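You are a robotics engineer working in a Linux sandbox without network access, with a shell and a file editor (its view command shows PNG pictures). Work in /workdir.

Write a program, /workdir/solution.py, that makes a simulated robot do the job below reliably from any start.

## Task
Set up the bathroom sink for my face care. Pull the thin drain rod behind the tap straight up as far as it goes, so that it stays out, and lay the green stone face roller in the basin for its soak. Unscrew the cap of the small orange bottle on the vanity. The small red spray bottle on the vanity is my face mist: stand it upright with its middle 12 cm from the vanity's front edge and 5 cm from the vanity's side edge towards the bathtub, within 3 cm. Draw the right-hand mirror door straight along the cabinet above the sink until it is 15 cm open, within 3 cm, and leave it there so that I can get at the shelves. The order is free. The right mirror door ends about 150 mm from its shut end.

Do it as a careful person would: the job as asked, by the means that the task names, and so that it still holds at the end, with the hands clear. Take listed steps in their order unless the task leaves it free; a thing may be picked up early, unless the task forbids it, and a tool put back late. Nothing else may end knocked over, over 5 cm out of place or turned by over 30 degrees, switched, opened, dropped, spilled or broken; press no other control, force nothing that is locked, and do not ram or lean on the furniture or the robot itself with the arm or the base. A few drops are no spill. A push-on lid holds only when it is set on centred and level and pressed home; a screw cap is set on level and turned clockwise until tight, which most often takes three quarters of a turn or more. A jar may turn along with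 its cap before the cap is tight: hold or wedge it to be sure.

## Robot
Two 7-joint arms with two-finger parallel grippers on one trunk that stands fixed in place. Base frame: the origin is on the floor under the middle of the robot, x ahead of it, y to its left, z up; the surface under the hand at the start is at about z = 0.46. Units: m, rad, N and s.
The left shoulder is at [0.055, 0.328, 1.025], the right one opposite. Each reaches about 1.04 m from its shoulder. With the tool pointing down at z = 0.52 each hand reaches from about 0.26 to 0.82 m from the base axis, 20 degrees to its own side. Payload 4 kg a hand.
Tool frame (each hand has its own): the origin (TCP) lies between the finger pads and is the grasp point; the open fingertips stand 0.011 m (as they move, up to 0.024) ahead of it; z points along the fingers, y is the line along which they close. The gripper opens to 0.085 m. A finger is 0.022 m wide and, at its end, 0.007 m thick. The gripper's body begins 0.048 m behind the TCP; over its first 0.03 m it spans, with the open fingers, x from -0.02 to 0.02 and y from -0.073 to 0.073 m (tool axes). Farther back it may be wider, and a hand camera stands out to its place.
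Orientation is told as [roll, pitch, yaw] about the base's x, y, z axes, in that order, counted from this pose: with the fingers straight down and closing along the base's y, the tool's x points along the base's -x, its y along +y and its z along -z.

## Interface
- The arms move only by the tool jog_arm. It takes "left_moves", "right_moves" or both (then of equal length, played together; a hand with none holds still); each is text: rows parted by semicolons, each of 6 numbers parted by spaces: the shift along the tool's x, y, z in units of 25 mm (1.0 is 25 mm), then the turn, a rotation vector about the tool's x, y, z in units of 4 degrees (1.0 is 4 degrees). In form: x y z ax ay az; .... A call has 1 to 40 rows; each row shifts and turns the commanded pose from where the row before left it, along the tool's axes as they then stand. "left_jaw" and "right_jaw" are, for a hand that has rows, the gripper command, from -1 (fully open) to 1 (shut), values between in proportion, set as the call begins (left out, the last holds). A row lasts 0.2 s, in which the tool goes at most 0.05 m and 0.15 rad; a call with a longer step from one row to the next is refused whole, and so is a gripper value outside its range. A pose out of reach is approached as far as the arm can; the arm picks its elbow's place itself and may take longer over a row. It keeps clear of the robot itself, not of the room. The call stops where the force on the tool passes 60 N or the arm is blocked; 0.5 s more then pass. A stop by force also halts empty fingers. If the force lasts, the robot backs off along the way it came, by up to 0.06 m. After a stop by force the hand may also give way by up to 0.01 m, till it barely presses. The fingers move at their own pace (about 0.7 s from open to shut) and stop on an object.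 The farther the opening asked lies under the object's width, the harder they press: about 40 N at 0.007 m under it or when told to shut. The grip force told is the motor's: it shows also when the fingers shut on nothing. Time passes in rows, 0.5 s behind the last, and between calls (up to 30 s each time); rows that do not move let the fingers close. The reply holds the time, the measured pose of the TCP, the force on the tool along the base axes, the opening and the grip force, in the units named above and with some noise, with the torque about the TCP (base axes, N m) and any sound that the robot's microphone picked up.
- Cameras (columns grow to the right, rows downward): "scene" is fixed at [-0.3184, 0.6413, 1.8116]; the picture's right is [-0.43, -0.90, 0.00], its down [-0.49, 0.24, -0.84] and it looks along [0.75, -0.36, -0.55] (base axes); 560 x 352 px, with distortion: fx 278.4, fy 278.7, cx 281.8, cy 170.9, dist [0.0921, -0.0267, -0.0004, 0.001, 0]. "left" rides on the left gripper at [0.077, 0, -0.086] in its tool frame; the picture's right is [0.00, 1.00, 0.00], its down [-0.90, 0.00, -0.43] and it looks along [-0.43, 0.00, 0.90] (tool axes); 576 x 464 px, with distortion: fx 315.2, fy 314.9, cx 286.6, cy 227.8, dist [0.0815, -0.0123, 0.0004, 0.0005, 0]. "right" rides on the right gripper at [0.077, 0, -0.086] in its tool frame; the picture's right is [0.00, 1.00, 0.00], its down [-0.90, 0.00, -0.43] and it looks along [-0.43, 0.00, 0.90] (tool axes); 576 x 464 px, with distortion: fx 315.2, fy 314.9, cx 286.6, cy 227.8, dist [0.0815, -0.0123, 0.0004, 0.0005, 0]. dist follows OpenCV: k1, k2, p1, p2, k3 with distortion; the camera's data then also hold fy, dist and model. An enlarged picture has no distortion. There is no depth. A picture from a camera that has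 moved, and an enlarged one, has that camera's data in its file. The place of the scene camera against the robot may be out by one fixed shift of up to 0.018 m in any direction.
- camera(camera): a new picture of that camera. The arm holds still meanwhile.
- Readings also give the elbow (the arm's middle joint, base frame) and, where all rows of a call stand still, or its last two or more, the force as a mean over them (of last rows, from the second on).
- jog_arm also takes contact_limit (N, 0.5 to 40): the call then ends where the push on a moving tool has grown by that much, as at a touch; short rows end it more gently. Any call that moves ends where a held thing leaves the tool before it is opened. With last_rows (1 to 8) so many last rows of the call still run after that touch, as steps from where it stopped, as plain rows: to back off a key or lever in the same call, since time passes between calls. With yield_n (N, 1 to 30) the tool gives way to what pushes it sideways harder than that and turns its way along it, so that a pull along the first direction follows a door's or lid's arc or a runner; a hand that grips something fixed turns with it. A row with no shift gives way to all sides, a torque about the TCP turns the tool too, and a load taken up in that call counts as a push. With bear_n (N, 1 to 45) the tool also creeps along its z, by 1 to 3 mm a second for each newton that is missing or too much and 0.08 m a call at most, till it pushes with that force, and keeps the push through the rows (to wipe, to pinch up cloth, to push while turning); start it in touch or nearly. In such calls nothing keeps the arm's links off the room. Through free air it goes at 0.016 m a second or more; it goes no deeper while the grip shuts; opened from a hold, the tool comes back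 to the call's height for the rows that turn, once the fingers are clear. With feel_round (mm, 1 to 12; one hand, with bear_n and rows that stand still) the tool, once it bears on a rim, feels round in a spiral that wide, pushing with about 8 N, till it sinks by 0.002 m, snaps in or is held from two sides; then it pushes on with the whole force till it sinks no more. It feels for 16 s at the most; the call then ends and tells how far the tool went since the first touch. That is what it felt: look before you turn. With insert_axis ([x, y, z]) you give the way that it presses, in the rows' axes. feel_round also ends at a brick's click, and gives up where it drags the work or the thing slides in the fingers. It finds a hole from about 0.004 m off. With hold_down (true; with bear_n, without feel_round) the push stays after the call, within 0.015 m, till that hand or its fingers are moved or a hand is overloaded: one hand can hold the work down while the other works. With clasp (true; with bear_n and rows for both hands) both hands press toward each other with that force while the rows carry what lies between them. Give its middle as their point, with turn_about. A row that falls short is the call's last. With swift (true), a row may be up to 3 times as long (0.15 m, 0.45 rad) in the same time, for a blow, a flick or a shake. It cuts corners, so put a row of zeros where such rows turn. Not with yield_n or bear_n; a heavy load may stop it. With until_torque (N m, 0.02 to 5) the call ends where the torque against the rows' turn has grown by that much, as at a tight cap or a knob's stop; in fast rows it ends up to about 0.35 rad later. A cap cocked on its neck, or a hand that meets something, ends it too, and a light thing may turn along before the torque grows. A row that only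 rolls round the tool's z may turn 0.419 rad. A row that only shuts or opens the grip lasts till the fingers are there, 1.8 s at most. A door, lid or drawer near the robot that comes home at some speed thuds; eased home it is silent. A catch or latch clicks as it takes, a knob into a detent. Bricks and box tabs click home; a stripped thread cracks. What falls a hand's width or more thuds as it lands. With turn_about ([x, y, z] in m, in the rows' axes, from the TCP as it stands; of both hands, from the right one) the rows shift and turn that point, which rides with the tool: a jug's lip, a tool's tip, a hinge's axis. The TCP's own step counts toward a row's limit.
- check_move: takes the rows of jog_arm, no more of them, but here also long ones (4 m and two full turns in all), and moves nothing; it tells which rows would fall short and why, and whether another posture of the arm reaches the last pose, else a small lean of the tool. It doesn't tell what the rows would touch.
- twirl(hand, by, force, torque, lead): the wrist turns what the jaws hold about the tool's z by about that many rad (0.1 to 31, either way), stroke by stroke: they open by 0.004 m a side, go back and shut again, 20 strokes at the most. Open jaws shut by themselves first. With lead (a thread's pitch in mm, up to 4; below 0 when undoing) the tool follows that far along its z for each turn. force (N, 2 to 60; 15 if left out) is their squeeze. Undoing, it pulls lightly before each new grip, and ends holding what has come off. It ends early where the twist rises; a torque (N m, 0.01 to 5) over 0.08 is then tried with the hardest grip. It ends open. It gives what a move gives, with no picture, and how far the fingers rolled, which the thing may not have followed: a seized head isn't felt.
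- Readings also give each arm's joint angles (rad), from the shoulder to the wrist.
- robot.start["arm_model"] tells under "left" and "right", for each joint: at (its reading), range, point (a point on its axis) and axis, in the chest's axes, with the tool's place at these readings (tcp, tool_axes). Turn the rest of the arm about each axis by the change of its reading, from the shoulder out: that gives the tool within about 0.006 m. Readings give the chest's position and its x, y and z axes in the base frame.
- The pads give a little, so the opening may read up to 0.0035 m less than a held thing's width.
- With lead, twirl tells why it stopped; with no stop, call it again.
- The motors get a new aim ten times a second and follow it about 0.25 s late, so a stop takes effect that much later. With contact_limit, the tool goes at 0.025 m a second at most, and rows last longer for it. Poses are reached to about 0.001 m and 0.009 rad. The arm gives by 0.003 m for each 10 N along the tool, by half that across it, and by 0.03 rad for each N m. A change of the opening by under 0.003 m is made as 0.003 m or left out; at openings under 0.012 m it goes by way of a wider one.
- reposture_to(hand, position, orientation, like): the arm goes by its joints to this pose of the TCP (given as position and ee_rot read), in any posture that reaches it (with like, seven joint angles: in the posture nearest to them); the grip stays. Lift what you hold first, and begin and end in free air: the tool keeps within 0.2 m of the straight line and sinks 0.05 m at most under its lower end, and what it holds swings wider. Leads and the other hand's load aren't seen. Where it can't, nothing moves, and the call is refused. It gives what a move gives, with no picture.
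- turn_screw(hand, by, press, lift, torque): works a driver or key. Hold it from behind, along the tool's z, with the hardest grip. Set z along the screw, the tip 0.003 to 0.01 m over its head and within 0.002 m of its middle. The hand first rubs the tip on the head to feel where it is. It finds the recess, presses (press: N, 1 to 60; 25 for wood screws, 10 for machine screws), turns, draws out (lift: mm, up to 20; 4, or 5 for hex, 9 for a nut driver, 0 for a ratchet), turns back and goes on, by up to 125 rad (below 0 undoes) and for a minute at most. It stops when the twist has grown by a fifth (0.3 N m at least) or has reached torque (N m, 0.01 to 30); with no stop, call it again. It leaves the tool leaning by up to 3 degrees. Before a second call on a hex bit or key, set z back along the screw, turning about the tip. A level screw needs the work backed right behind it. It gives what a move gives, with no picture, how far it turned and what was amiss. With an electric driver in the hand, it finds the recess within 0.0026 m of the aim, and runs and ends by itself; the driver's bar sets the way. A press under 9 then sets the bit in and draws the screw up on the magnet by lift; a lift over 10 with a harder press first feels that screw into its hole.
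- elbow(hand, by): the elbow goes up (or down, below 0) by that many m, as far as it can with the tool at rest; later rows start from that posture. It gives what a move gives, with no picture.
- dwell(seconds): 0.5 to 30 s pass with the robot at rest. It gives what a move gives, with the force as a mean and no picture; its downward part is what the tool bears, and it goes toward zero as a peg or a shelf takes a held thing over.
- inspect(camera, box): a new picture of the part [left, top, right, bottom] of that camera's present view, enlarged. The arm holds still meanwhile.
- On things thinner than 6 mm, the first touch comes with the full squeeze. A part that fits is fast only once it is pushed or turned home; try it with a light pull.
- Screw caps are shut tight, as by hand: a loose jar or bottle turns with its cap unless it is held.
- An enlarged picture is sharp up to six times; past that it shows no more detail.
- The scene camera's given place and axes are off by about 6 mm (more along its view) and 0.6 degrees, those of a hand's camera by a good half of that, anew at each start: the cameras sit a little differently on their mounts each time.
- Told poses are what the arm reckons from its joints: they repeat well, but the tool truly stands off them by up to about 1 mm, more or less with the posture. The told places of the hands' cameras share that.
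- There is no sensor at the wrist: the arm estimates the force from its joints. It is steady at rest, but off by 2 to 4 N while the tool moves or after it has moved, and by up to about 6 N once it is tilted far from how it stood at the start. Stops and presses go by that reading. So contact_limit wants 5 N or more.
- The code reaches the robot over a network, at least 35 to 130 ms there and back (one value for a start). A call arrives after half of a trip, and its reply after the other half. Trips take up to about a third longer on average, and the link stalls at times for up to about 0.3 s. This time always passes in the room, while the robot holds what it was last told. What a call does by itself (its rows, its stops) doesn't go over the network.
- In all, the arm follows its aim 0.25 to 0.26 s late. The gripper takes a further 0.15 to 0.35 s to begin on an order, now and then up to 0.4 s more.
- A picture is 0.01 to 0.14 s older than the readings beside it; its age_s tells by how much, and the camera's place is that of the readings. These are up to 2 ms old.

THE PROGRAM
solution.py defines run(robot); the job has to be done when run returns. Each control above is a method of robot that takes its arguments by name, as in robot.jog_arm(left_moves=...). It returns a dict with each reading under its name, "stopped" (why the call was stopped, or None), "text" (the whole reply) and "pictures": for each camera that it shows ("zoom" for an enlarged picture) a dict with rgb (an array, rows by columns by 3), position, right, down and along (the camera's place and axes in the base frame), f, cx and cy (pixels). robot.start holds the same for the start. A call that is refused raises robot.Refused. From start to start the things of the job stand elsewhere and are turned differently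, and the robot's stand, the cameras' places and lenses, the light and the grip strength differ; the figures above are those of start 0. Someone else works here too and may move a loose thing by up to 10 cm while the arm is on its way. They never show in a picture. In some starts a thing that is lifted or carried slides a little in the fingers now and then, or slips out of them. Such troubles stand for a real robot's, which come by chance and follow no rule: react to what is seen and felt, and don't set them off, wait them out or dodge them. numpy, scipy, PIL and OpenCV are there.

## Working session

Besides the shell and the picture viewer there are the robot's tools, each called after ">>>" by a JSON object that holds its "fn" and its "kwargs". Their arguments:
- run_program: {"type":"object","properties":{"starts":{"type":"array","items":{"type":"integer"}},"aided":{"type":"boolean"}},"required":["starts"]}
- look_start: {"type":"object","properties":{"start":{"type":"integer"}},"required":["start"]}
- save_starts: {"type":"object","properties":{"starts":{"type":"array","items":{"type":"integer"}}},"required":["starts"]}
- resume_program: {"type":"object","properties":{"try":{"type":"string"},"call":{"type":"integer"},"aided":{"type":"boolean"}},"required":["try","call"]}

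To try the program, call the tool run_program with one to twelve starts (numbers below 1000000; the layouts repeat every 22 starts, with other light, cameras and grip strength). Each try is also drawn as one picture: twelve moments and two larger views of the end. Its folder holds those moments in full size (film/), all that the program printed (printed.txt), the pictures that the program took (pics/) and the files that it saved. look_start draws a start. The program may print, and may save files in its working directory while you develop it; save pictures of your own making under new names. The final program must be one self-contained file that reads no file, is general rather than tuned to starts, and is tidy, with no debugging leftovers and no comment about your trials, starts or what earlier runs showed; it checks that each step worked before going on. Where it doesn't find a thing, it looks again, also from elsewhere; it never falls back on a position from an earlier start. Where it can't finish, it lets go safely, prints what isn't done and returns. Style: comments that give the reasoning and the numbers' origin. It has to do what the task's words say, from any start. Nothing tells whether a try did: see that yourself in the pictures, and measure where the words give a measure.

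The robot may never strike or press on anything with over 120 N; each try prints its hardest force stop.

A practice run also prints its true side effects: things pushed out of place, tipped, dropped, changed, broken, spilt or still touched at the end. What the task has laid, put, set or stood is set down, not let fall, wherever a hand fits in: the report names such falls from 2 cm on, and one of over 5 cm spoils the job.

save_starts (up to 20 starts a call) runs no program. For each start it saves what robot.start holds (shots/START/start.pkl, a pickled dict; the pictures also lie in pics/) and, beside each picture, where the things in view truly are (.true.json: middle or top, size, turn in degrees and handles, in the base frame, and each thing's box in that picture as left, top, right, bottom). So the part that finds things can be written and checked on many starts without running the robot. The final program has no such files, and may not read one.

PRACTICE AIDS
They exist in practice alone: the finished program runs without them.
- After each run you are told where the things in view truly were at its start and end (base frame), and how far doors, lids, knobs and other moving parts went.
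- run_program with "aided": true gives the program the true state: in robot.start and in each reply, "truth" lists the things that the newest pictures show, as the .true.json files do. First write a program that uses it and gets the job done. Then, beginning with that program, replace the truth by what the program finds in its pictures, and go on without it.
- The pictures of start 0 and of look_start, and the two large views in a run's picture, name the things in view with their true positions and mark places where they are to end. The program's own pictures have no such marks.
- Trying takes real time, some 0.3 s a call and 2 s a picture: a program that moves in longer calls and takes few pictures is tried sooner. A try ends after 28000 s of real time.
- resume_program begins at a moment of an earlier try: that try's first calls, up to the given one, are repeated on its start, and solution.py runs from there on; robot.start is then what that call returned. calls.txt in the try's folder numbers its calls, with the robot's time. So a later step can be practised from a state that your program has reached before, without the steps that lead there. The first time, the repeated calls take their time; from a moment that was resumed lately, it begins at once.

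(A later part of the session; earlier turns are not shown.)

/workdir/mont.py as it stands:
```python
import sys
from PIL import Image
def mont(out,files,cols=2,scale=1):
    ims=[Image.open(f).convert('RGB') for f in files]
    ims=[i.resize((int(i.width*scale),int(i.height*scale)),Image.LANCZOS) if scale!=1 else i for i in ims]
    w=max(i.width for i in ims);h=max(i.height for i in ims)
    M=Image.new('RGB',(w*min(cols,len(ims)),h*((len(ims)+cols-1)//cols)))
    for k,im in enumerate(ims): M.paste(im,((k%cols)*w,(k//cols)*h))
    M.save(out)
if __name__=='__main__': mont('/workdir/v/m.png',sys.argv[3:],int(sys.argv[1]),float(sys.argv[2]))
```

>>> {"fn": "run_program", "kwargs": {"starts": [177,180,182,185,188,189,190,191,193,195,196,197]}}

```text
start 177: the program ran to its end; ended at 516 s after 324 calls; force stops 0; side effects: none; picture: runs/051_start177/film.png
truly, at the start (base frame, m): pop-up drain rod middle [0.849, 0.489, 0.879], slid to -0.0 (shut 0.0, open 0.02); jade face roller middle [0.738, 0.083, 0.838], turned 135.0 degrees; bathroom sink top [0.716, 0.337, 0.706], turned 45.0 degrees; right mirror door middle [0.875, 0.407, 1.505], slid to 0.0 (shut 0.0, open 0.27); travel shower gel middle [0.866, 0.117, 0.869], turned 96.0 degrees; face mist bottle middle [0.552, 0.573, 0.87], turned -25.0 degrees; vanity far corner top [0.435, 0.442, 0.829], turned 45.0 degrees; hand soap pump middle [0.627, 0.561, 0.997], slid to -0.0 (shut 0.0, open 0.014); face mist spray button middle [0.552, 0.573, 0.919], slid to -0.0 (shut 0.0, open 0.005); body lotion pump middle [0.623, 0.646, 1.047], slid to -0.0 (shut 0.0, open 0.014); hand soap bottle middle [0.626, 0.57, 0.899], turned 5.0 degrees
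truly, at the end (base frame, m): pop-up drain rod middle [0.849, 0.489, 0.899], slid to 0.02 (shut 0.0, open 0.02); jade face roller middle [0.704, 0.326, 0.718], turned 135.0 degrees; bathroom sink top [0.716, 0.337, 0.706], turned 45.0 degrees; right mirror door middle [0.769, 0.514, 1.505], slid to 0.1504 (shut 0.0, open 0.27); travel shower gel middle [0.868, 0.118, 0.869], turned 113.0 degrees; face mist bottle middle [0.44, 0.446, 0.87], turned 33.0 degrees; vanity far corner top [0.435, 0.442, 0.829], turned 45.0 degrees; travel sun lotion middle [0.894, 0.463, 1.365], turned -37.0 degrees; hand soap pump middle [0.627, 0.561, 0.997], slid to -0.0 (shut 0.0, open 0.014); travel shampoo middle [0.926, 0.427, 1.365], turned -54.0 degrees; travel sun lotion cap middle [0.894, 0.463, 1.403], turned -37.0 degrees; travel shampoo cap middle [0.926, 0.427, 1.403], turned -54.0 degrees; travel shower gel cap middle [0.555, 0.219, 0.837], turned 180.0 degrees; beard wash pump middle [0.96, 0.36, 0.997], slid to -0.0 (shut 0.0, open 0.014); hair dryer plug middle [1.025, 0.382, 1.156], turned -45.0 degrees; face mist spray button middle [0.44, 0.446, 0.919], slid to -0.0 (shut 0.0, open 0.005)
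truly, parts that move: pop-up drain rod slides from 0 (shut) to 20 (open) mm: -0 at the start, -0 to 20 on the way, 20 at the end; right mirror door slides from 0 (shut) to 270 (open) mm: 0 at the start, 0 to 150.4 on the way, 150.4 at the end; hand soap pump slides from 0 (shut) to 14 (open) mm: -0 at the start, -0 to -0 on the way, -0 at the end; face mist spray button slides from 0 (shut) to 5 (open) mm: -0 at the start, -0 to -0 on the way, -0 at the end; body lotion pump slides from 0 (shut) to 14 (open) mm: -0 at the start, -0 to -0 on the way, -0 at the end; beard wash pump slides from 0 (shut) to 14 (open) mm: -0 at the start, -0 to -0 on the way, -0 at the end; water spray trigger turns from 0 (shut) to 22 (open) degrees: -0 at the start, -0 to -0 on the way, -0 at the end; cold sink handle turns from 0 (shut) to 70 (open) degrees: 0 at the start, 0 to 0 on the way, 0 at the end
All is done.

start 180: the program ran to its end; ended at 382 s after 243 calls; force stops 0; side effects: none; picture: runs/051_start180/film.png
truly, at the start (base frame, m): pop-up drain rod middle [0.701, -0.637, 0.879], slid to -0.0 (shut 0.0, open 0.02); jade face roller middle [0.295, -0.525, 0.838], turned 45.0 degrees; bathroom sink top [0.549, -0.504, 0.706], turned -45.0 degrees; right mirror door middle [0.619, -0.663, 1.505], slid to 0.0 (shut 0.0, open 0.27); travel shower gel middle [0.304, -0.602, 0.869], turned -145.0 degrees; face mist bottle middle [0.786, -0.34, 0.87], turned -115.0 degrees; vanity far corner top [0.654, -0.223, 0.829], turned -45.0 degrees; travel shower gel cap middle [0.304, -0.602, 0.907], turned -145.0 degrees; coil hair tie middle [0.26, -0.889, 0.974], turned 35.0 degrees; perfume bottle middle [0.301, -0.916, 1.247], turned -135.0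 degrees; fuchsia lipstick cap middle [0.237, -0.944, 1.02], turned -45.0 degrees; fuchsia lipstick middle [0.237, -0.944, 0.995], turned -45.0 degrees; hair dryer cord middle [0.29, -0.896, 0.927]; curling iron switch middle [0.323, -0.807, 0.866], slid to 0.0 (shut 0.0, open 0.012); glass ring dish middle [0.311, -0.94, 0.985], turned -45.0 degrees; water spray trigger middle [0.466, -0.769, 0.96], turned to -0.0 degrees (shut 0.0, open 22.0)
truly, at the end (base frame, m): pop-up drain rod middle [0.701, -0.637, 0.899], slid to 0.02 (shut 0.0, open 0.02); jade face roller middle [0.537, -0.497, 0.718], turned 45.0 degrees; bathroom sink top [0.549, -0.504, 0.706], turned -45.0 degrees; right mirror door middle [0.724, -0.558, 1.505], slid to 0.1485 (shut 0.0, open 0.27); travel shower gel middle [0.304, -0.603, 0.869], turned -146.0 degrees; face mist bottle middle [0.661, -0.23, 0.87], turned -116.0 degrees; vanity far corner top [0.654, -0.223, 0.829], turned -45.0 degrees; beard wash pump middle [0.572, -0.748, 0.997], slid to -0.0 (shut 0.0, open 0.014); hand soap pump middle [0.773, -0.415, 0.997], slid to -0.0 (shut 0.0, open 0.014); hair dryer plug middle [0.594, -0.813, 1.156], turned -135.0 degrees; water spray trigger middle [0.466, -0.769, 0.96], turned to -0.0 degrees (shut 0.0, open 22.0); curling iron plug middle [0.596, -0.815, 1.07], turned -135.0 degrees; cold sink handle middle [0.634, -0.657, 0.888], turned to 0.0 degrees (shut 0.0, open 70.0); moss nail polish middle [0.629, -0.722, 1.477], turned -122.0 degrees; hot sink handle middle [0.721, -0.571, 0.888], turned to 0.0 degrees (shut 0.0, open 70.0); face mist spray button middle [0.661, -0.23, 0.919], slid to -0.0 (shut 0.0, open 0.005)
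truly, parts that move: pop-up drain rod slides from 0 (shut) to 20 (open) mm: -0 at the start, -0 to 20 on the way, 20 at the end; right mirror door slides from 0 (shut) to 270 (open) mm: 0 at the start, 0 to 148.5 on the way, 148.5 at the end; curling iron switch slides from 0 (shut) to 12 (open) mm: 0 at the start, 0 to 0 on the way, 0 at the end; water spray trigger turns from 0 (shut) to 22 (open) degrees: -0 at the start, -0 to -0 on the way, -0 at the end; beard wash pump slides from 0 (shut) to 14 (open) mm: -0 at the start, -0 to -0 on the way, -0 at the end; cold sink handle turns from 0 (shut) to 70 (open) degrees: 0 at the start, 0 to 0 on the way, 0 at the end; hand soap pump slides from 0 (shut) to 14 (open) mm: -0 at the start, -0 to -0 on the way, -0 at the end; body lotion pump slides from 0 (shut) to 14 (open) mm: -0 at the start, -0 to -0 on the way, -0 at the end
All is done.

start 182: the program ran to its end; ended at 995 s after 693 calls; force stops 0; side effects: none; picture: runs/051_start182/film.png
truly, at the start (base frame, m): pop-up drain rod middle [0.708, 0.63, 0.879], slid to -0.0 (shut 0.0, open 0.02); jade face roller middle [0.596, 0.224, 0.838], turned 135.0 degrees; bathroom sink top [0.575, 0.479, 0.706], turned 45.0 degrees; right mirror door middle [0.734, 0.549, 1.505], slid to 0.0 (shut 0.0, open 0.27); travel shower gel middle [0.677, 0.25, 0.869], turned -77.0 degrees; face mist bottle middle [0.411, 0.715, 0.87], turned -25.0 degrees; vanity far corner top [0.293, 0.583, 0.829], turned 45.0 degrees; shower curtain middle [0.269, 0.918, 1.027], its own corners [[0.141, 0.832, 0.2], [0.402, 1.036, 0.193], [0.341, 1.069, 1.85], [0.17, 0.898, 1.85]], 4% lying open; face mist spray button middle [0.411, 0.715, 0.919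], slid to -0.0 (shut 0.0, open 0.005); hand soap pump middle [0.486, 0.702, 0.997], slid to -0.0 (shut 0.0, open 0.014); body lotion pump middle [0.482, 0.788, 1.047], slid to -0.0 (shut 0.0, open 0.014); hand soap bottle middle [0.485, 0.711, 0.899], turned 5.0 degrees; body lotion bottle middle [0.486, 0.793, 0.924], turned -40.0 degrees
truly, at the end (base frame, m): pop-up drain rod middle [0.708, 0.63, 0.899], slid to 0.02 (shut 0.0, open 0.02); jade face roller middle [0.563, 0.467, 0.718], turned 135.0 degrees; bathroom sink top [0.575, 0.479, 0.706], turned 45.0 degrees; right mirror door middle [0.63, 0.653, 1.505], slid to 0.147 (shut 0.0, open 0.27); travel shower gel middle [0.678, 0.248, 0.869], turned -83.0 degrees; face mist bottle middle [0.301, 0.588, 0.87], turned -25.0 degrees; vanity far corner top [0.293, 0.583, 0.829], turned 45.0 degrees; travel sun lotion middle [0.753, 0.604, 1.365], turned -37.0 degrees; travel shampoo middle [0.784, 0.569, 1.365], turned -54.0 degrees; hand soap pump middle [0.486, 0.702, 0.997], slid to -0.0 (shut 0.0, open 0.014); beard wash pump middle [0.819, 0.501, 0.997], slid to -0.0 (shut 0.0, open 0.014); travel shampoo cap middle [0.784, 0.569, 1.403], turned -54.0 degrees; hair dryer plug middle [0.884, 0.523, 1.156], turned -45.0 degrees; face mist spray button middle [0.301, 0.588, 0.919], slid to -0.0 (shut 0.0, open 0.005); water spray trigger middle [0.84, 0.395, 0.96], turned to -0.0 degrees (shut 0.0, open 22.0); travel shower gel cap middle [0.606, 0.25, 0.837], turned 107.0 degrees
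truly, parts that move: pop-up drain rod slides from 0 (shut) to 20 (open) mm: -0 at the start, -0 to 20 on the way, 20 at the end; right mirror door slides from 0 (shut) to 270 (open) mm: 0 at the start, 0 to 147 on the way, 147 at the end; face mist spray button slides from 0 (shut) to 5 (open) mm: -0 at the start, -0 to -0 on the way, -0 at the end; hand soap pump slides from 0 (shut) to 14 (open) mm: -0 at the start, -0 to -0 on the way, -0 at the end; body lotion pump slides from 0 (shut) to 14 (open) mm: -0 at the start, -0 to -0 on the way, -0 at the end; hot sink handle turns from 0 (shut) to 70 (open) degrees: 0 at the start, 0 to 0 on the way, 0 at the end; cold sink handle turns from 0 (shut) to 70 (open) degrees: 0 at the start, 0 to 0 on the way, 0 at the end; water spray trigger turns from 0 (shut) to 22 (open) degrees: -0 at the start, -0 to -0 on the way, -0 at the end
All is done.

start 185: the program ran to its end; ended at 384 s after 256 calls; force stops 0; side effects: none; picture: runs/051_start185/film.png
truly, at the start (base frame, m): pop-up drain rod middle [0.779, 0.559, 0.879], slid to -0.0 (shut 0.0, open 0.02); jade face roller middle [0.667, 0.153, 0.838], turned 135.0 degrees; bathroom sink top [0.646, 0.408, 0.706], turned 45.0 degrees; right mirror door middle [0.805, 0.478, 1.505], slid to 0.0 (shut 0.0, open 0.27); travel shower gel middle [0.791, 0.172, 0.869], turned 67.0 degrees; face mist bottle middle [0.482, 0.644, 0.87], turned -25.0 degrees; vanity far corner top [0.364, 0.513, 0.829], turned 45.0 degrees; hand soap pump middle [0.557, 0.631, 0.997], slid to -0.0 (shut 0.0, open 0.014); face mist spray button middle [0.482, 0.644, 0.919], slid to -0.0 (shut 0.0, open 0.005); hand soap bottle middle [0.556, 0.641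, 0.899], turned 5.0 degrees; body lotion pump middle [0.553, 0.717, 1.047], slid to -0.0 (shut 0.0, open 0.014)
truly, at the end (base frame, m): pop-up drain rod middle [0.779, 0.559, 0.899], slid to 0.02 (shut 0.0, open 0.02); jade face roller middle [0.637, 0.392, 0.718], turned 135.0 degrees; bathroom sink top [0.646, 0.408, 0.706], turned 45.0 degrees; right mirror door middle [0.701, 0.581, 1.505], slid to 0.1459 (shut 0.0, open 0.27); travel shower gel middle [0.792, 0.172, 0.869], turned 68.0 degrees; face mist bottle middle [0.372, 0.516, 0.87], turned 33.0 degrees; vanity far corner top [0.364, 0.513, 0.829], turned 45.0 degrees; travel sun lotion middle [0.823, 0.534, 1.365], turned -37.0 degrees; hand soap pump middle [0.557, 0.631, 0.997], slid to -0.0 (shut 0.0, open 0.014); travel shampoo middle [0.855, 0.498, 1.365], turned -54.0 degrees; travel sun lotion cap middle [0.823, 0.534, 1.403], turned -37.0 degrees; travel shampoo cap middle [0.855, 0.498, 1.403], turned -54.0 degrees; beard wash pump middle [0.889, 0.43, 0.997], slid to -0.0 (shut 0.0, open 0.014); face mist spray button middle [0.372, 0.516, 0.919], slid to -0.0 (shut 0.0, open 0.005); hair dryer plug middle [0.954, 0.452, 1.156], turned -45.0 degrees; travel shower gel cap middle [0.615, 0.178, 0.837], turned 99.0 degrees
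truly, parts that move: pop-up drain rod slides from 0 (shut) to 20 (open) mm: -0 at the start, -0 to 20 on the way, 20 at the end; right mirror door slides from 0 (shut) to 270 (open) mm: 0 at the start, 0 to 145.9 on the way, 145.9 at the end; hand soap pump slides from 0 (shut) to 14 (open) mm: -0 at the start, -0 to -0 on the way, -0 at the end; face mist spray button slides from 0 (shut) to 5 (open) mm: -0 at the start, -0 to -0 on the way, -0 at the end; body lotion pump slides from 0 (shut) to 14 (open) mm: -0 at the start, -0 to -0 on the way, -0 at the end; beard wash pump slides from 0 (shut) to 14 (open) mm: -0 at the start, -0 to -0 on the way, -0 at the end; water spray trigger turns from 0 (shut) to 22 (open) degrees: -0 at the start, -0 to -0 on the way, -0 at the end; cold sink handle turns from 0 (shut) to 70 (open) degrees: 0 at the start, 0 to 0 on the way, 0 at the end
All is done.

start 188: the program ran to its end; ended at 393 s after 260 calls; force stops 0; side effects: none; picture: runs/051_start188/film.png
truly, at the start (base frame, m): pop-up drain rod middle [0.849, 0.489, 0.879], slid to -0.0 (shut 0.0, open 0.02); jade face roller middle [0.731, 0.078, 0.838], turned 166.0 degrees; bathroom sink top [0.716, 0.337, 0.706], turned 45.0 degrees; right mirror door middle [0.875, 0.407, 1.505], slid to 0.0 (shut 0.0, open 0.27); travel shower gel middle [0.857, 0.11, 0.869], turned -25.0 degrees; face mist bottle middle [0.552, 0.573, 0.87], turned -25.0 degrees; vanity far corner top [0.435, 0.442, 0.829], turned 45.0 degrees; hand soap pump middle [0.627, 0.561, 0.997], slid to -0.0 (shut 0.0, open 0.014); face mist spray button middle [0.552, 0.573, 0.919], slid to -0.0 (shut 0.0, open 0.005); body lotion pump middle [0.623, 0.646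, 1.047], slid to -0.0 (shut 0.0, open 0.014); hand soap bottle middle [0.626, 0.57, 0.899], turned 5.0 degrees
truly, at the end (base frame, m): pop-up drain rod middle [0.849, 0.489, 0.899], slid to 0.02 (shut 0.0, open 0.02); jade face roller middle [0.705, 0.326, 0.718], turned 135.0 degrees; bathroom sink top [0.716, 0.337, 0.706], turned 45.0 degrees; right mirror door middle [0.77, 0.513, 1.505], slid to 0.1492 (shut 0.0, open 0.27); travel shower gel middle [0.858, 0.111, 0.869], turned -20.0 degrees; face mist bottle middle [0.441, 0.446, 0.87], turned 4.0 degrees; vanity far corner top [0.435, 0.442, 0.829], turned 45.0 degrees; travel hair mask middle [0.856, 0.499, 1.365], turned -34.0 degrees; travel sun lotion middle [0.894, 0.463, 1.365], turned -37.0 degrees; hand soap pump middle [0.627, 0.561, 0.997], slid to -0.0 (shut 0.0, open 0.014); travel hair mask cap middle [0.856, 0.499, 1.403], turned -34.0 degrees; beard wash pump middle [0.96, 0.36, 0.997], slid to -0.0 (shut 0.0, open 0.014); travel shower gel cap middle [0.642, 0.154, 0.837], turned 10.0 degrees; hair dryer plug middle [1.025, 0.382, 1.156], turned -45.0 degrees; face mist spray button middle [0.441, 0.446, 0.919], slid to -0.0 (shut 0.0, open 0.005); body lotion pump middle [0.623, 0.646, 1.047], slid to -0.0 (shut 0.0, open 0.014)
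truly, parts that move: pop-up drain rod slides from 0 (shut) to 20 (open) mm: -0 at the start, -0 to 20 on the way, 20 at the end; right mirror door slides from 0 (shut) to 270 (open) mm: 0 at the start, 0 to 149.2 on the way, 149.2 at the end; hand soap pump slides from 0 (shut) to 14 (open) mm: -0 at the start, -0 to -0 on the way, -0 at the end; face mist spray button slides from 0 (shut) to 5 (open) mm: -0 at the start, -0 to -0 on the way, -0 at the end; body lotion pump slides from 0 (shut) to 14 (open) mm: -0 at the start, -0 to -0 on the way, -0 at the end; beard wash pump slides from 0 (shut) to 14 (open) mm: -0 at the start, -0 to -0 on the way, -0 at the end; cold sink handle turns from 0 (shut) to 70 (open) degrees: 0 at the start, 0 to 0 on the way, 0 at the end; water spray trigger turns from 0 (shut) to 22 (open) degrees: -0 at the start, -0 to -0 on the way, -0 at the end
All is done.

start 189: the program ran to its end; ended at 352 s after 223 calls; force stops 0; side effects: none; picture: runs/051_start189/film.png
truly, at the start (base frame, m): pop-up drain rod middle [0.796, 0.445, 0.879], slid to -0.0 (shut 0.0, open 0.02); jade face roller middle [0.43, 0.237, 0.838], turned 90.0 degrees; bathroom sink top [0.595, 0.432, 0.706], turned 0.0 degrees; right mirror door middle [0.757, 0.369, 1.505], slid to 0.0 (shut 0.0, open 0.27); travel shower gel middle [0.374, 0.134, 0.869], turned -162.0 degrees; face mist bottle middle [0.646, 0.715, 0.87], turned -70.0 degrees; vanity far corner top [0.47, 0.705, 0.829], turned 0.0 degrees; travel shower gel cap middle [0.374, 0.134, 0.907], turned -162.0 degrees; air freshener can middle [0.676, -0.268, 1.305], turned -89.0 degrees; mousse can middle [0.677, -0.201, 1.3], turned -101.0 degrees;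 hair dryer middle [0.688, -0.386, 1.005], turned -90.0 degrees; body lotion bottle middle [0.697, -0.441, 1.293], turned -80.0 degrees; foot balm tube middle [0.674, -0.539, 1.282], turned -77.0 degrees; fuchsia lipstick cap middle [0.685, -0.1, 1.02], turned 0.0 degrees; water spray trigger middle [0.723, 0.185, 0.96], turned to -0.0 degrees (shut 0.0, open 22.0); spray starch can middle [0.744, -0.265, 1.31], turned -92.0 degrees
truly, at the end (base frame, m): pop-up drain rod middle [0.796, 0.445, 0.899], slid to 0.02 (shut 0.0, open 0.02); jade face roller middle [0.577, 0.428, 0.718], turned 90.0 degrees; bathroom sink top [0.595, 0.432, 0.706], turned 0.0 degrees; right mirror door middle [0.757, 0.517, 1.505], slid to 0.1479 (shut 0.0, open 0.27); travel shower gel middle [0.374, 0.133, 0.869], turned -161.0 degrees; face mist bottle middle [0.476, 0.703, 0.87], turned -71.0 degrees; vanity far corner top [0.47, 0.705, 0.829], turned 0.0 degrees; hand soap pump middle [0.69, 0.653, 0.997], slid to -0.0 (shut 0.0, open 0.014); air freshener can middle [0.676, -0.268, 1.305], turned -89.0 degrees; mousse can middle [0.677, -0.201, 1.3], turned -101.0 degrees; hair dryer middle [0.688, -0.386, 1.005], turned -90.0 degrees; body lotion bottle middle [0.697, -0.441, 1.293], turned -80.0 degrees; beard wash pump middle [0.783, 0.275, 0.997], slid to -0.0 (shut 0.0, open 0.014); foot balm tube middle [0.674, -0.539, 1.282], turned -77.0 degrees; hair dryer plug middle [0.845, 0.245, 1.156], turned -90.0 degrees; fuchsia lipstick cap middle [0.685, -0.1, 1.02], turned 0.0 degrees
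truly, parts that move: pop-up drain rod slides from 0 (shut) to 20 (open) mm: -0 at the start, -0 to 20 on the way, 20 at the end; right mirror door slides from 0 (shut) to 270 (open) mm: 0 at the start, 0 to 147.9 on the way, 147.9 at the end; water spray trigger turns from 0 (shut) to 22 (open) degrees: -0 at the start, -0 to -0 on the way, -0 at the end; beard wash pump slides from 0 (shut) to 14 (open) mm: -0 at the start, -0 to -0 on the way, -0 at the end; hand soap pump slides from 0 (shut) to 14 (open) mm: -0 at the start, -0 to -0 on the way, -0 at the end; cold sink handle turns from 0 (shut) to 70 (open) degrees: 0 at the start, 0 to 0 on the way, 0 at the end; hot sink handle turns from 0 (shut) to 70 (open) degrees: 0 at the start, 0 to 0 on the way, 0 at the end; body lotion pump slides from 0 (shut) to 14 (open) mm: -0 at the start, -0 to -0 on the way, -0 at the end
All is done.

start 190: the program ran to its end; ended at 468 s after 305 calls; force stops 0; side effects: none; picture: runs/051_start190/film.png
truly, at the start (base frame, m): jade face roller middle [0.145, -0.641, 0.838], turned 4.0 degrees; bathroom sink top [0.408, -0.646, 0.706], turned -45.0 degrees; right mirror door middle [0.478, -0.805, 1.505], slid to 0.0 (shut 0.0, open 0.27); travel shower gel middle [0.199, -0.796, 0.869], turned -31.0 degrees; face mist bottle middle [0.644, -0.482, 0.87], turned -115.0 degrees; vanity far corner top [0.513, -0.364, 0.829], turned -45.0 degrees; hand soap pump middle [0.631, -0.557, 0.997], slid to -0.0 (shut 0.0, open 0.014); face mist spray button middle [0.644, -0.482, 0.919], slid to -0.0 (shut 0.0, open 0.005); body lotion pump middle [0.717, -0.553, 1.047], slid to -0.0 (shut 0.0, open 0.014); hand soap bottle middle [0.641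, -0.556, 0.899], turned -85.0 degrees
truly, at the end (base frame, m): pop-up drain rod middle [0.559, -0.779, 0.899], slid to 0.02 (shut 0.0, open 0.02); jade face roller middle [0.397, -0.634, 0.718], turned 45.0 degrees; bathroom sink top [0.408, -0.646, 0.706], turned -45.0 degrees; right mirror door middle [0.582, -0.701, 1.505], slid to 0.1472 (shut 0.0, open 0.27); travel shower gel middle [0.205, -0.795, 0.869], turned -36.0 degrees; face mist bottle middle [0.517, -0.37, 0.87], turned -115.0 degrees; travel hair mask middle [0.57, -0.786, 1.365], turned -124.0 degrees; travel sun lotion middle [0.534, -0.823, 1.365], turned -127.0 degrees; hand soap pump middle [0.631, -0.557, 0.997], slid to -0.0 (shut 0.0, open 0.014); travel shampoo middle [0.498, -0.855, 1.365], turned -144.0 degrees; travel hair mask cap middle [0.57, -0.786, 1.403], turned -124.0 degrees; travel sun lotion cap middle [0.534, -0.823, 1.403], turned -127.0 degrees; travel shampoo cap middle [0.498, -0.855, 1.403], turned -144.0 degrees; beard wash pump middle [0.43, -0.889, 0.997], slid to -0.0 (shut 0.0, open 0.014); face mist spray button middle [0.517, -0.37, 0.919], slid to -0.0 (shut 0.0, open 0.005); hair dryer plug middle [0.452, -0.954, 1.156], turned -135.0 degrees
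truly, parts that move: right mirror door slides from 0 (shut) to 270 (open) mm: 0 at the start, 0 to 147.2 on the way, 147.2 at the end; hand soap pump slides from 0 (shut) to 14 (open) mm: -0 at the start, -0 to -0 on the way, -0 at the end; face mist spray button slides from 0 (shut) to 5 (open) mm: -0 at the start, -0 to -0 on the way, -0 at the end; body lotion pump slides from 0 (shut) to 14 (open) mm: -0 at the start, -0 to -0 on the way, -0 at the end; beard wash pump slides from 0 (shut) to 14 (open) mm: -0 at the start, -0 to -0 on the way, -0 at the end; cold sink handle turns from 0 (shut) to 70 (open) degrees: 0 at the start, 0 to 0 on the way, 0 at the end; hot sink handle turns from 0 (shut) to 70 (open) degrees: 0 at the start, 0 to 0 on the way, 0 at the end; pop-up drain rod slides from 0 (shut) to 20 (open) mm: -0 at the start, -0 to 20 on the way, 20 at the end
All is done.

start 191: the program ran to its end; ended at 429 s after 294 calls; force stops 0; side effects: none; picture: runs/051_start191/film.png
truly, at the start (base frame, m): pop-up drain rod middle [0.779, 0.559, 0.879], slid to -0.0 (shut 0.0, open 0.02); jade face roller middle [0.619, 0.157, 0.838], turned -9.0 degrees; bathroom sink top [0.646, 0.408, 0.706], turned 45.0 degrees; right mirror door middle [0.805, 0.478, 1.505], slid to 0.0 (shut 0.0, open 0.27); travel shower gel middle [0.797, 0.152, 0.869], turned 70.0 degrees; face mist bottle middle [0.482, 0.644, 0.87], turned -25.0 degrees; vanity far corner top [0.364, 0.513, 0.829], turned 45.0 degrees; hand soap pump middle [0.557, 0.631, 0.997], slid to -0.0 (shut 0.0, open 0.014); face mist spray button middle [0.482, 0.644, 0.919], slid to -0.0 (shut 0.0, open 0.005); hand soap bottle middle [0.556, 0.641, 0.899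], turned 5.0 degrees; body lotion pump middle [0.553, 0.717, 1.047], slid to -0.0 (shut 0.0, open 0.014)
truly, at the end (base frame, m): pop-up drain rod middle [0.779, 0.559, 0.899], slid to 0.02 (shut 0.0, open 0.02); jade face roller middle [0.635, 0.393, 0.718], turned -45.0 degrees; bathroom sink top [0.646, 0.408, 0.706], turned 45.0 degrees; right mirror door middle [0.701, 0.582, 1.505], slid to 0.1466 (shut 0.0, open 0.27); travel shower gel middle [0.799, 0.153, 0.869], turned 70.0 degrees; face mist bottle middle [0.371, 0.516, 0.87], turned 34.0 degrees; vanity far corner top [0.364, 0.513, 0.829], turned 45.0 degrees; travel sun lotion middle [0.823, 0.534, 1.365], turned -37.0 degrees; hand soap pump middle [0.557, 0.631, 0.997], slid to -0.0 (shut 0.0, open 0.014); travel shampoo middle [0.855, 0.498, 1.365], turned -54.0 degrees; travel sun lotion cap middle [0.823, 0.534, 1.403], turned -37.0 degrees; travel shampoo cap middle [0.855, 0.498, 1.403], turned -54.0 degrees; beard wash pump middle [0.889, 0.43, 0.997], slid to -0.0 (shut 0.0, open 0.014); hair dryer plug middle [0.954, 0.452, 1.156], turned -45.0 degrees; face mist spray button middle [0.371, 0.516, 0.919], slid to -0.0 (shut 0.0, open 0.005); travel shower gel cap middle [0.629, 0.183, 0.837], turned 118.0 degrees
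truly, parts that move: pop-up drain rod slides from 0 (shut) to 20 (open) mm: -0 at the start, -0 to 20 on the way, 20 at the end; right mirror door slides from 0 (shut) to 270 (open) mm: 0 at the start, 0 to 146.6 on the way, 146.6 at the end; hand soap pump slides from 0 (shut) to 14 (open) mm: -0 at the start, -0 to -0 on the way, -0 at the end; face mist spray button slides from 0 (shut) to 5 (open) mm: -0 at the start, -0 to -0 on the way, -0 at the end; body lotion pump slides from 0 (shut) to 14 (open) mm: -0 at the start, -0 to -0 on the way, -0 at the end; beard wash pump slides from 0 (shut) to 14 (open) mm: -0 at the start, -0 to -0 on the way, -0 at the end; water spray trigger turns from 0 (shut) to 22 (open) degrees: -0 at the start, -0 to -0 on the way, -0 at the end; cold sink handle turns from 0 (shut) to 70 (open) degrees: 0 at the start, 0 to 0 on the way, 0 at the end
All is done.

start 193: the program ran to its end; ended at 599 s after 396 calls; force stops 0; side effects: none; picture: runs/051_start193/film.png
truly, at the start (base frame, m): pop-up drain rod middle [0.796, 0.445, 0.879], slid to -0.0 (shut 0.0, open 0.02); jade face roller middle [0.398, 0.294, 0.838], turned -44.0 degrees; bathroom sink top [0.595, 0.432, 0.706], turned 0.0 degrees; right mirror door middle [0.757, 0.369, 1.505], slid to 0.0 (shut 0.0, open 0.27); travel shower gel middle [0.535, 0.136, 0.869], turned -9.0 degrees; face mist bottle middle [0.646, 0.715, 0.87], turned -70.0 degrees; vanity far corner top [0.47, 0.705, 0.829], turned 0.0 degrees; travel shower gel cap middle [0.535, 0.136, 0.907], turned -9.0 degrees; hair dryer middle [0.688, -0.386, 1.005], turned -90.0 degrees; water spray trigger middle [0.723, 0.185, 0.96], turned to -0.0 degrees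 (shut 0.0, open 22.0); beard wash pump middle [0.783, 0.275, 0.997], slid to -0.0 (shut 0.0, open 0.014); coil hair tie middle [0.728, -0.122, 0.974], turned 40.0 degrees
truly, at the end (base frame, m): pop-up drain rod middle [0.796, 0.445, 0.899], slid to 0.02 (shut 0.0, open 0.02); jade face roller middle [0.577, 0.428, 0.718], turned -90.0 degrees; bathroom sink top [0.595, 0.432, 0.706], turned 0.0 degrees; right mirror door middle [0.757, 0.517, 1.505], slid to 0.1476 (shut 0.0, open 0.27); travel shower gel middle [0.536, 0.134, 0.869], turned -7.0 degrees; face mist bottle middle [0.476, 0.704, 0.87], turned -70.0 degrees; vanity far corner top [0.47, 0.705, 0.829], turned 0.0 degrees; travel sun lotion middle [0.81, 0.395, 1.365], turned -82.0 degrees; travel hair mask middle [0.809, 0.448, 1.365], turned -79.0 degrees; beard wash pump middle [0.783, 0.275, 0.997], slid to -0.0 (shut 0.0, open 0.014); travel hair mask cap middle [0.809, 0.448, 1.403], turned -79.0 degrees; hair dryer plug middle [0.845, 0.245, 1.156], turned -90.0 degrees; travel baby wash middle [0.809, 0.559, 1.365], turned -98.0 degrees; hand soap pump middle [0.69, 0.653, 0.997], slid to -0.0 (shut 0.0, open 0.014); hair dryer middle [0.688, -0.386, 1.005], turned -90.0 degrees; water spray trigger middle [0.723, 0.185, 0.96], turned to -0.0 degrees (shut 0.0, open 22.0)
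truly, parts that move: pop-up drain rod slides from 0 (shut) to 20 (open) mm: -0 at the start, -0 to 20 on the way, 20 at the end; right mirror door slides from 0 (shut) to 270 (open) mm: 0 at the start, 0 to 147.6 on the way, 147.6 at the end; water spray trigger turns from 0 (shut) to 22 (open) degrees: -0 at the start, -0 to -0 on the way, -0 at the end; beard wash pump slides from 0 (shut) to 14 (open) mm: -0 at the start, -0 to -0 on the way, -0 at the end; cold sink handle turns from 0 (shut) to 70 (open) degrees: 0 at the start, 0 to 0 on the way, 0 at the end; hand soap pump slides from 0 (shut) to 14 (open) mm: -0 at the start, -0 to -0 on the way, -0 at the end; perfume spray button slides from 0 (shut) to 5 (open) mm: -0 at the start, -0 to -0 on the way, -0 at the end; hot sink handle turns from 0 (shut) to 70 (open) degrees: 0 at the start, 0 to 0 on the way, 0 at the end
Trouble with the face roller: the roller isn't found twice in the same place.
All is done.

start 195: the program ran to its end; ended at 380 s after 240 calls; force stops 0; side effects: none; picture: runs/051_start195/film.png
truly, at the start (base frame, m): pop-up drain rod middle [0.846, 0.445, 0.879], slid to -0.0 (shut 0.0, open 0.02); jade face roller middle [0.485, 0.262, 0.838], turned 88.0 degrees; bathroom sink top [0.645, 0.432, 0.706], turned 0.0 degrees; right mirror door middle [0.807, 0.369, 1.505], slid to 0.0 (shut 0.0, open 0.27); travel shower gel middle [0.563, 0.197, 0.869], turned -178.0 degrees; face mist bottle middle [0.696, 0.715, 0.87], turned -70.0 degrees; vanity far corner top [0.52, 0.705, 0.829], turned 0.0 degrees; travel shower gel cap middle [0.563, 0.197, 0.907], turned -178.0 degrees; air freshener can middle [0.726, -0.268, 1.305], turned -89.0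 degrees; hand sanitizer bottle middle [0.749, -0.352, 1.283], turned -80.0 degrees; mousse can middle [0.727, -0.201, 1.3], turned -101.0 degrees; body lotion bottle middle [0.747, -0.441, 1.293], turned -80.0 degrees; hair dryer middle [0.738, -0.386, 1.005], turned -90.0 degrees; foot balm tube middle [0.724, -0.539, 1.282], turned -77.0 degrees; fuchsia lipstick cap middle [0.735, -0.1, 1.02], turned 0.0 degrees
truly, at the end (base frame, m): pop-up drain rod middle [0.846, 0.445, 0.899], slid to 0.02 (shut 0.0, open 0.02); jade face roller middle [0.627, 0.428, 0.718], turned 90.0 degrees; bathroom sink top [0.645, 0.432, 0.706], turned 0.0 degrees; right mirror door middle [0.807, 0.518, 1.505], slid to 0.149 (shut 0.0, open 0.27); travel shower gel middle [0.563, 0.198, 0.869], turned -177.0 degrees; face mist bottle middle [0.525, 0.704, 0.87], turned -70.0 degrees; vanity far corner top [0.52, 0.705, 0.829], turned 0.0 degrees; beard wash pump middle [0.833, 0.275, 0.997], slid to -0.0 (shut 0.0, open 0.014); hand soap pump middle [0.74, 0.653, 0.997], slid to -0.0 (shut 0.0, open 0.014); hair dryer plug middle [0.895, 0.245, 1.156], turned -90.0 degrees; water spray trigger middle [0.773, 0.185, 0.96], turned to -0.0 degrees (shut 0.0, open 22.0); curling iron plug middle [0.898, 0.245, 1.07], turned -90.0 degrees; air freshener can middle [0.726, -0.268, 1.305], turned -89.0 degrees; cold sink handle middle [0.813, 0.384, 0.888], turned to 0.0 degrees (shut 0.0, open 70.0); hand sanitizer bottle middle [0.749, -0.352, 1.283], turned -80.0 degrees; face mist spray button middle [0.525, 0.704, 0.919], slid to -0.0 (shut 0.0, open 0.005)
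truly, parts that move: pop-up drain rod slides from 0 (shut) to 20 (open) mm: -0 at the start, -0 to 20 on the way, 20 at the end; right mirror door slides from 0 (shut) to 270 (open) mm: 0 at the start, 0 to 149 on the way, 149 at the end; water spray trigger turns from 0 (shut) to 22 (open) degrees: -0 at the start, -0 to -0 on the way, -0 at the end; beard wash pump slides from 0 (shut) to 14 (open) mm: -0 at the start, -0 to -0 on the way, -0 at the end; perfume spray button slides from 0 (shut) to 5 (open) mm: -0 at the start, -0 to -0 on the way, -0 at the end; hand soap pump slides from 0 (shut) to 14 (open) mm: -0 at the start, -0 to -0 on the way, -0 at the end; body lotion pump slides from 0 (shut) to 14 (open) mm: -0 at the start, -0 to -0 on the way, -0 at the end; hot sink handle turns from 0 (shut) to 70 (open) degrees: 0 at the start, 0 to 0 on the way, 0 at the end
All is done.

start 196: the program ran to its end; ended at 327 s after 209 calls; force stops 0; side effects: none; picture: runs/051_start196/film.png
truly, at the start (base frame, m): pop-up drain rod middle [0.746, 0.495, 0.879], slid to -0.0 (shut 0.0, open 0.02); jade face roller middle [0.38, 0.326, 0.838], turned -93.0 degrees; bathroom sink top [0.545, 0.482, 0.706], turned 0.0 degrees; right mirror door middle [0.707, 0.419, 1.505], slid to 0.0 (shut 0.0, open 0.27); travel shower gel middle [0.467, 0.21, 0.869], turned -2.0 degrees; face mist bottle middle [0.596, 0.765, 0.87], turned -70.0 degrees; vanity far corner top [0.42, 0.755, 0.829], turned 0.0 degrees; travel shower gel cap middle [0.467, 0.21, 0.907], turned -2.0 degrees; hair dryer switch middle [0.627, -0.293, 1.021], slid to 0.0 (shut 0.0, open 0.018); hand sanitizer bottle middle [0.649, -0.302, 1.283], turned -80.0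 degrees; body lotion bottle middle [0.647, -0.391, 1.293], turned -80.0 degrees; hair dryer middle [0.638, -0.336, 1.005], turned -90.0 degrees; foot balm tube middle [0.624, -0.489, 1.282], turned -77.0 degrees; air freshener can middle [0.626, -0.218, 1.305], turned -89.0 degrees; mousse can middle [0.627, -0.151, 1.3], turned -101.0 degrees; water spray trigger middle [0.673, 0.235, 0.96], turned to -0.0 degrees (shut 0.0, open 22.0)
truly, at the end (base frame, m): pop-up drain rod middle [0.746, 0.495, 0.899], slid to 0.02 (shut 0.0, open 0.02); jade face roller middle [0.526, 0.478, 0.718], turned -89.0 degrees; bathroom sink top [0.545, 0.482, 0.706], turned 0.0 degrees; right mirror door middle [0.707, 0.565, 1.505], slid to 0.1464 (shut 0.0, open 0.27); travel shower gel middle [0.468, 0.209, 0.869], turned -4.0 degrees; face mist bottle middle [0.426, 0.754, 0.87], turned -71.0 degrees; vanity far corner top [0.42, 0.755, 0.829], turned 0.0 degrees; hair dryer switch middle [0.627, -0.293, 1.021], slid to 0.0 (shut 0.0, open 0.018); hand sanitizer bottle middle [0.649, -0.302, 1.283], turned -80.0 degrees; body lotion bottle middle [0.647, -0.391, 1.293], turned -80.0 degrees; hair dryer middle [0.638, -0.336, 1.005], turned -90.0 degrees; foot balm tube middle [0.624, -0.489, 1.282], turned -77.0 degrees; air freshener can middle [0.626, -0.218, 1.305], turned -89.0 degrees; mousse can middle [0.627, -0.151, 1.3], turned -101.0 degrees; hand soap pump middle [0.64, 0.703, 0.997], slid to -0.0 (shut 0.0, open 0.014); hand sanitizer pump middle [0.642, -0.304, 1.378], slid to -0.0 (shut 0.0, open 0.014)
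truly, parts that move: pop-up drain rod slides from 0 (shut) to 20 (open) mm: -0 at the start, -0 to 20 on the way, 20 at the end; right mirror door slides from 0 (shut) to 270 (open) mm: 0 at the start, 0 to 146.4 on the way, 146.4 at the end; hair dryer switch slides from 0 (shut) to 18 (open) mm: 0 at the start, 0 to 0 on the way, 0 at the end; water spray trigger turns from 0 (shut) to 22 (open) degrees: -0 at the start, -0 to -0 on the way, -0 at the end; beard wash pump slides from 0 (shut) to 14 (open) mm: -0 at the start, -0 to -0 on the way, -0 at the end; hand soap pump slides from 0 (shut) to 14 (open) mm: -0 at the start, -0 to -0 on the way, -0 at the end; hand sanitizer pump slides from 0 (shut) to 14 (open) mm: -0 at the start, -0 to -0 on the way, -0 at the end; body lotion pump slides from 0 (shut) to 14 (open) mm: -0 at the start, -0 to -0 on the way, -0 at the end
All is done.

start 197: the program ran to its end; ended at 359 s after 231 calls; force stops 0; side effects: none; picture: runs/051_start197/film.png
truly, at the start (base frame, m): pop-up drain rod middle [0.746, 0.445, 0.879], slid to -0.0 (shut 0.0, open 0.02); jade face roller middle [0.384, 0.266, 0.838], turned 82.0 degrees; bathroom sink top [0.545, 0.432, 0.706], turned 0.0 degrees; right mirror door middle [0.707, 0.369, 1.505], slid to 0.0 (shut 0.0, open 0.27); travel shower gel middle [0.429, 0.129, 0.869], turned 10.0 degrees; face mist bottle middle [0.596, 0.715, 0.87], turned -70.0 degrees; vanity far corner top [0.42, 0.705, 0.829], turned 0.0 degrees; hair dryer switch middle [0.627, -0.343, 1.021], slid to 0.0 (shut 0.0, open 0.018); travel shower gel cap middle [0.429, 0.129, 0.907], turned 10.0 degrees; hand sanitizer bottle middle [0.649, -0.352, 1.283], turned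 -80.0 degrees; air freshener can middle [0.626, -0.268, 1.305], turned -89.0 degrees; hair dryer middle [0.638, -0.386, 1.005], turned -90.0 degrees; body lotion bottle middle [0.647, -0.441, 1.293], turned -80.0 degrees; mousse can middle [0.627, -0.201, 1.3], turned -101.0 degrees; foot balm tube middle [0.624, -0.539, 1.282], turned -77.0 degrees; hand sanitizer pump middle [0.642, -0.354, 1.378], slid to -0.0 (shut 0.0, open 0.014)
truly, at the end (base frame, m): pop-up drain rod middle [0.746, 0.445, 0.899], slid to 0.02 (shut 0.0, open 0.02); jade face roller middle [0.528, 0.431, 0.718], turned 90.0 degrees; bathroom sink top [0.545, 0.432, 0.706], turned 0.0 degrees; right mirror door middle [0.707, 0.52, 1.505], slid to 0.151 (shut 0.0, open 0.27); travel shower gel middle [0.429, 0.129, 0.869], turned 12.0 degrees; face mist bottle middle [0.427, 0.706, 0.87], turned -70.0 degrees; vanity far corner top [0.42, 0.705, 0.829], turned 0.0 degrees; hair dryer switch middle [0.627, -0.343, 1.021], slid to 0.0 (shut 0.0, open 0.018); hand sanitizer bottle middle [0.649, -0.352, 1.283], turned -80.0 degrees; air freshener can middle [0.626, -0.268, 1.305], turned -89.0 degrees; hair dryer middle [0.638, -0.386, 1.005], turned -90.0 degrees; body lotion bottle middle [0.647, -0.441, 1.293], turned -80.0 degrees; mousse can middle [0.627, -0.201, 1.3], turned -101.0 degrees; travel shampoo middle [0.757, 0.348, 1.365], turned -99.0 degrees; foot balm tube middle [0.624, -0.539, 1.282], turned -77.0 degrees; beard wash pump middle [0.733, 0.275, 0.997], slid to -0.0 (shut 0.0, open 0.014)
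truly, parts that move: pop-up drain rod slides from 0 (shut) to 20 (open) mm: -0 at the start, -0 to 20 on the way, 20 at the end; right mirror door slides from 0 (shut) to 270 (open) mm: 0 at the start, 0 to 151 on the way, 151 at the end; hair dryer switch slides from 0 (shut) to 18 (open) mm: 0 at the start, 0 to 0 on the way, 0 at the end; hand sanitizer pump slides from 0 (shut) to 14 (open) mm: -0 at the start, -0 to -0 on the way, -0 at the end; water spray trigger turns from 0 (shut) to 22 (open) degrees: -0 at the start, -0 to -0 on the way, -0 at the end; beard wash pump slides from 0 (shut) to 14 (open) mm: -0 at the start, -0 to -0 on the way, -0 at the end; hand soap pump slides from 0 (shut) to 14 (open) mm: -0 at the start, -0 to -0 on the way, -0 at the end; body lotion pump slides from 0 (shut) to 14 (open) mm: -0 at the start, -0 to -0 on the way, -0 at the end
All is done.
```

```bash
cd /workdir && cmp solution.py final_048.py && echo same; for d in runs/051_start*; do echo "== $d: $(cat $d/printed.txt | tr '\n' '|') pics $(ls $d/pics/*.png | wc -l) last $(ls $d/pics/*.png | tail -1)"; done; ls runs/051_start182 runs/051_start182/film
```

```text
same
== runs/051_start177: All is done.| pics 48 last runs/051_start177/pics/366_left.png
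== runs/051_start180: All is done.| pics 37 last runs/051_start180/pics/282_right.png
== runs/051_start182: All is done.| pics 35 last runs/051_start182/pics/749_left.png
== runs/051_start185: All is done.| pics 46 last runs/051_start185/pics/293_left.png
== runs/051_start188: All is done.| pics 48 last runs/051_start188/pics/299_left.png
== runs/051_start189: All is done.| pics 32 last runs/051_start189/pics/260_left.png
== runs/051_start190: All is done.| pics 54 last runs/051_start190/pics/347_right.png
== runs/051_start191: All is done.| pics 52 last runs/051_start191/pics/334_left.png
== runs/051_start193: Trouble with the face roller: the roller isn't found twice in the same place.|All is done.| pics 66 last runs/051_start193/pics/443_left.png
== runs/051_start195: All is done.| pics 37 last runs/051_start195/pics/278_left.png
== runs/051_start196: All is done.| pics 32 last runs/051_start196/pics/245_left.png
== runs/051_start197: All is done.| pics 32 last runs/051_start197/pics/268_left.png
runs/051_start182:
calls.txt
film
film.png
pics
printed.txt
solution.py

runs/051_start182/film:
00_0s.png
01_44s.png
02_82s.png
03_122s.png
04_175s.png
05_248s.png
06_343s.png
07_472s.png
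08_647s.png
09_758s.png
10_886s.png
11_995s.png
```

```bash
cd /workdir && files=""; for d in runs/051_start*; do files="$files $(ls $d/pics/*.png | tail -1)"; done; python3 mont.py 4 0.66 $files; echo $files | tr ' ' '\n'
```

```text
runs/051_start177/pics/366_left.png
runs/051_start180/pics/282_right.png
runs/051_start182/pics/749_left.png
runs/051_start185/pics/293_left.png
runs/051_start188/pics/299_left.png
runs/051_start189/pics/260_left.png
runs/051_start190/pics/347_right.png
runs/051_start191/pics/334_left.png
runs/051_start193/pics/443_left.png
runs/051_start195/pics/278_left.png
runs/051_start196/pics/245_left.png
runs/051_start197/pics/268_left.png
```

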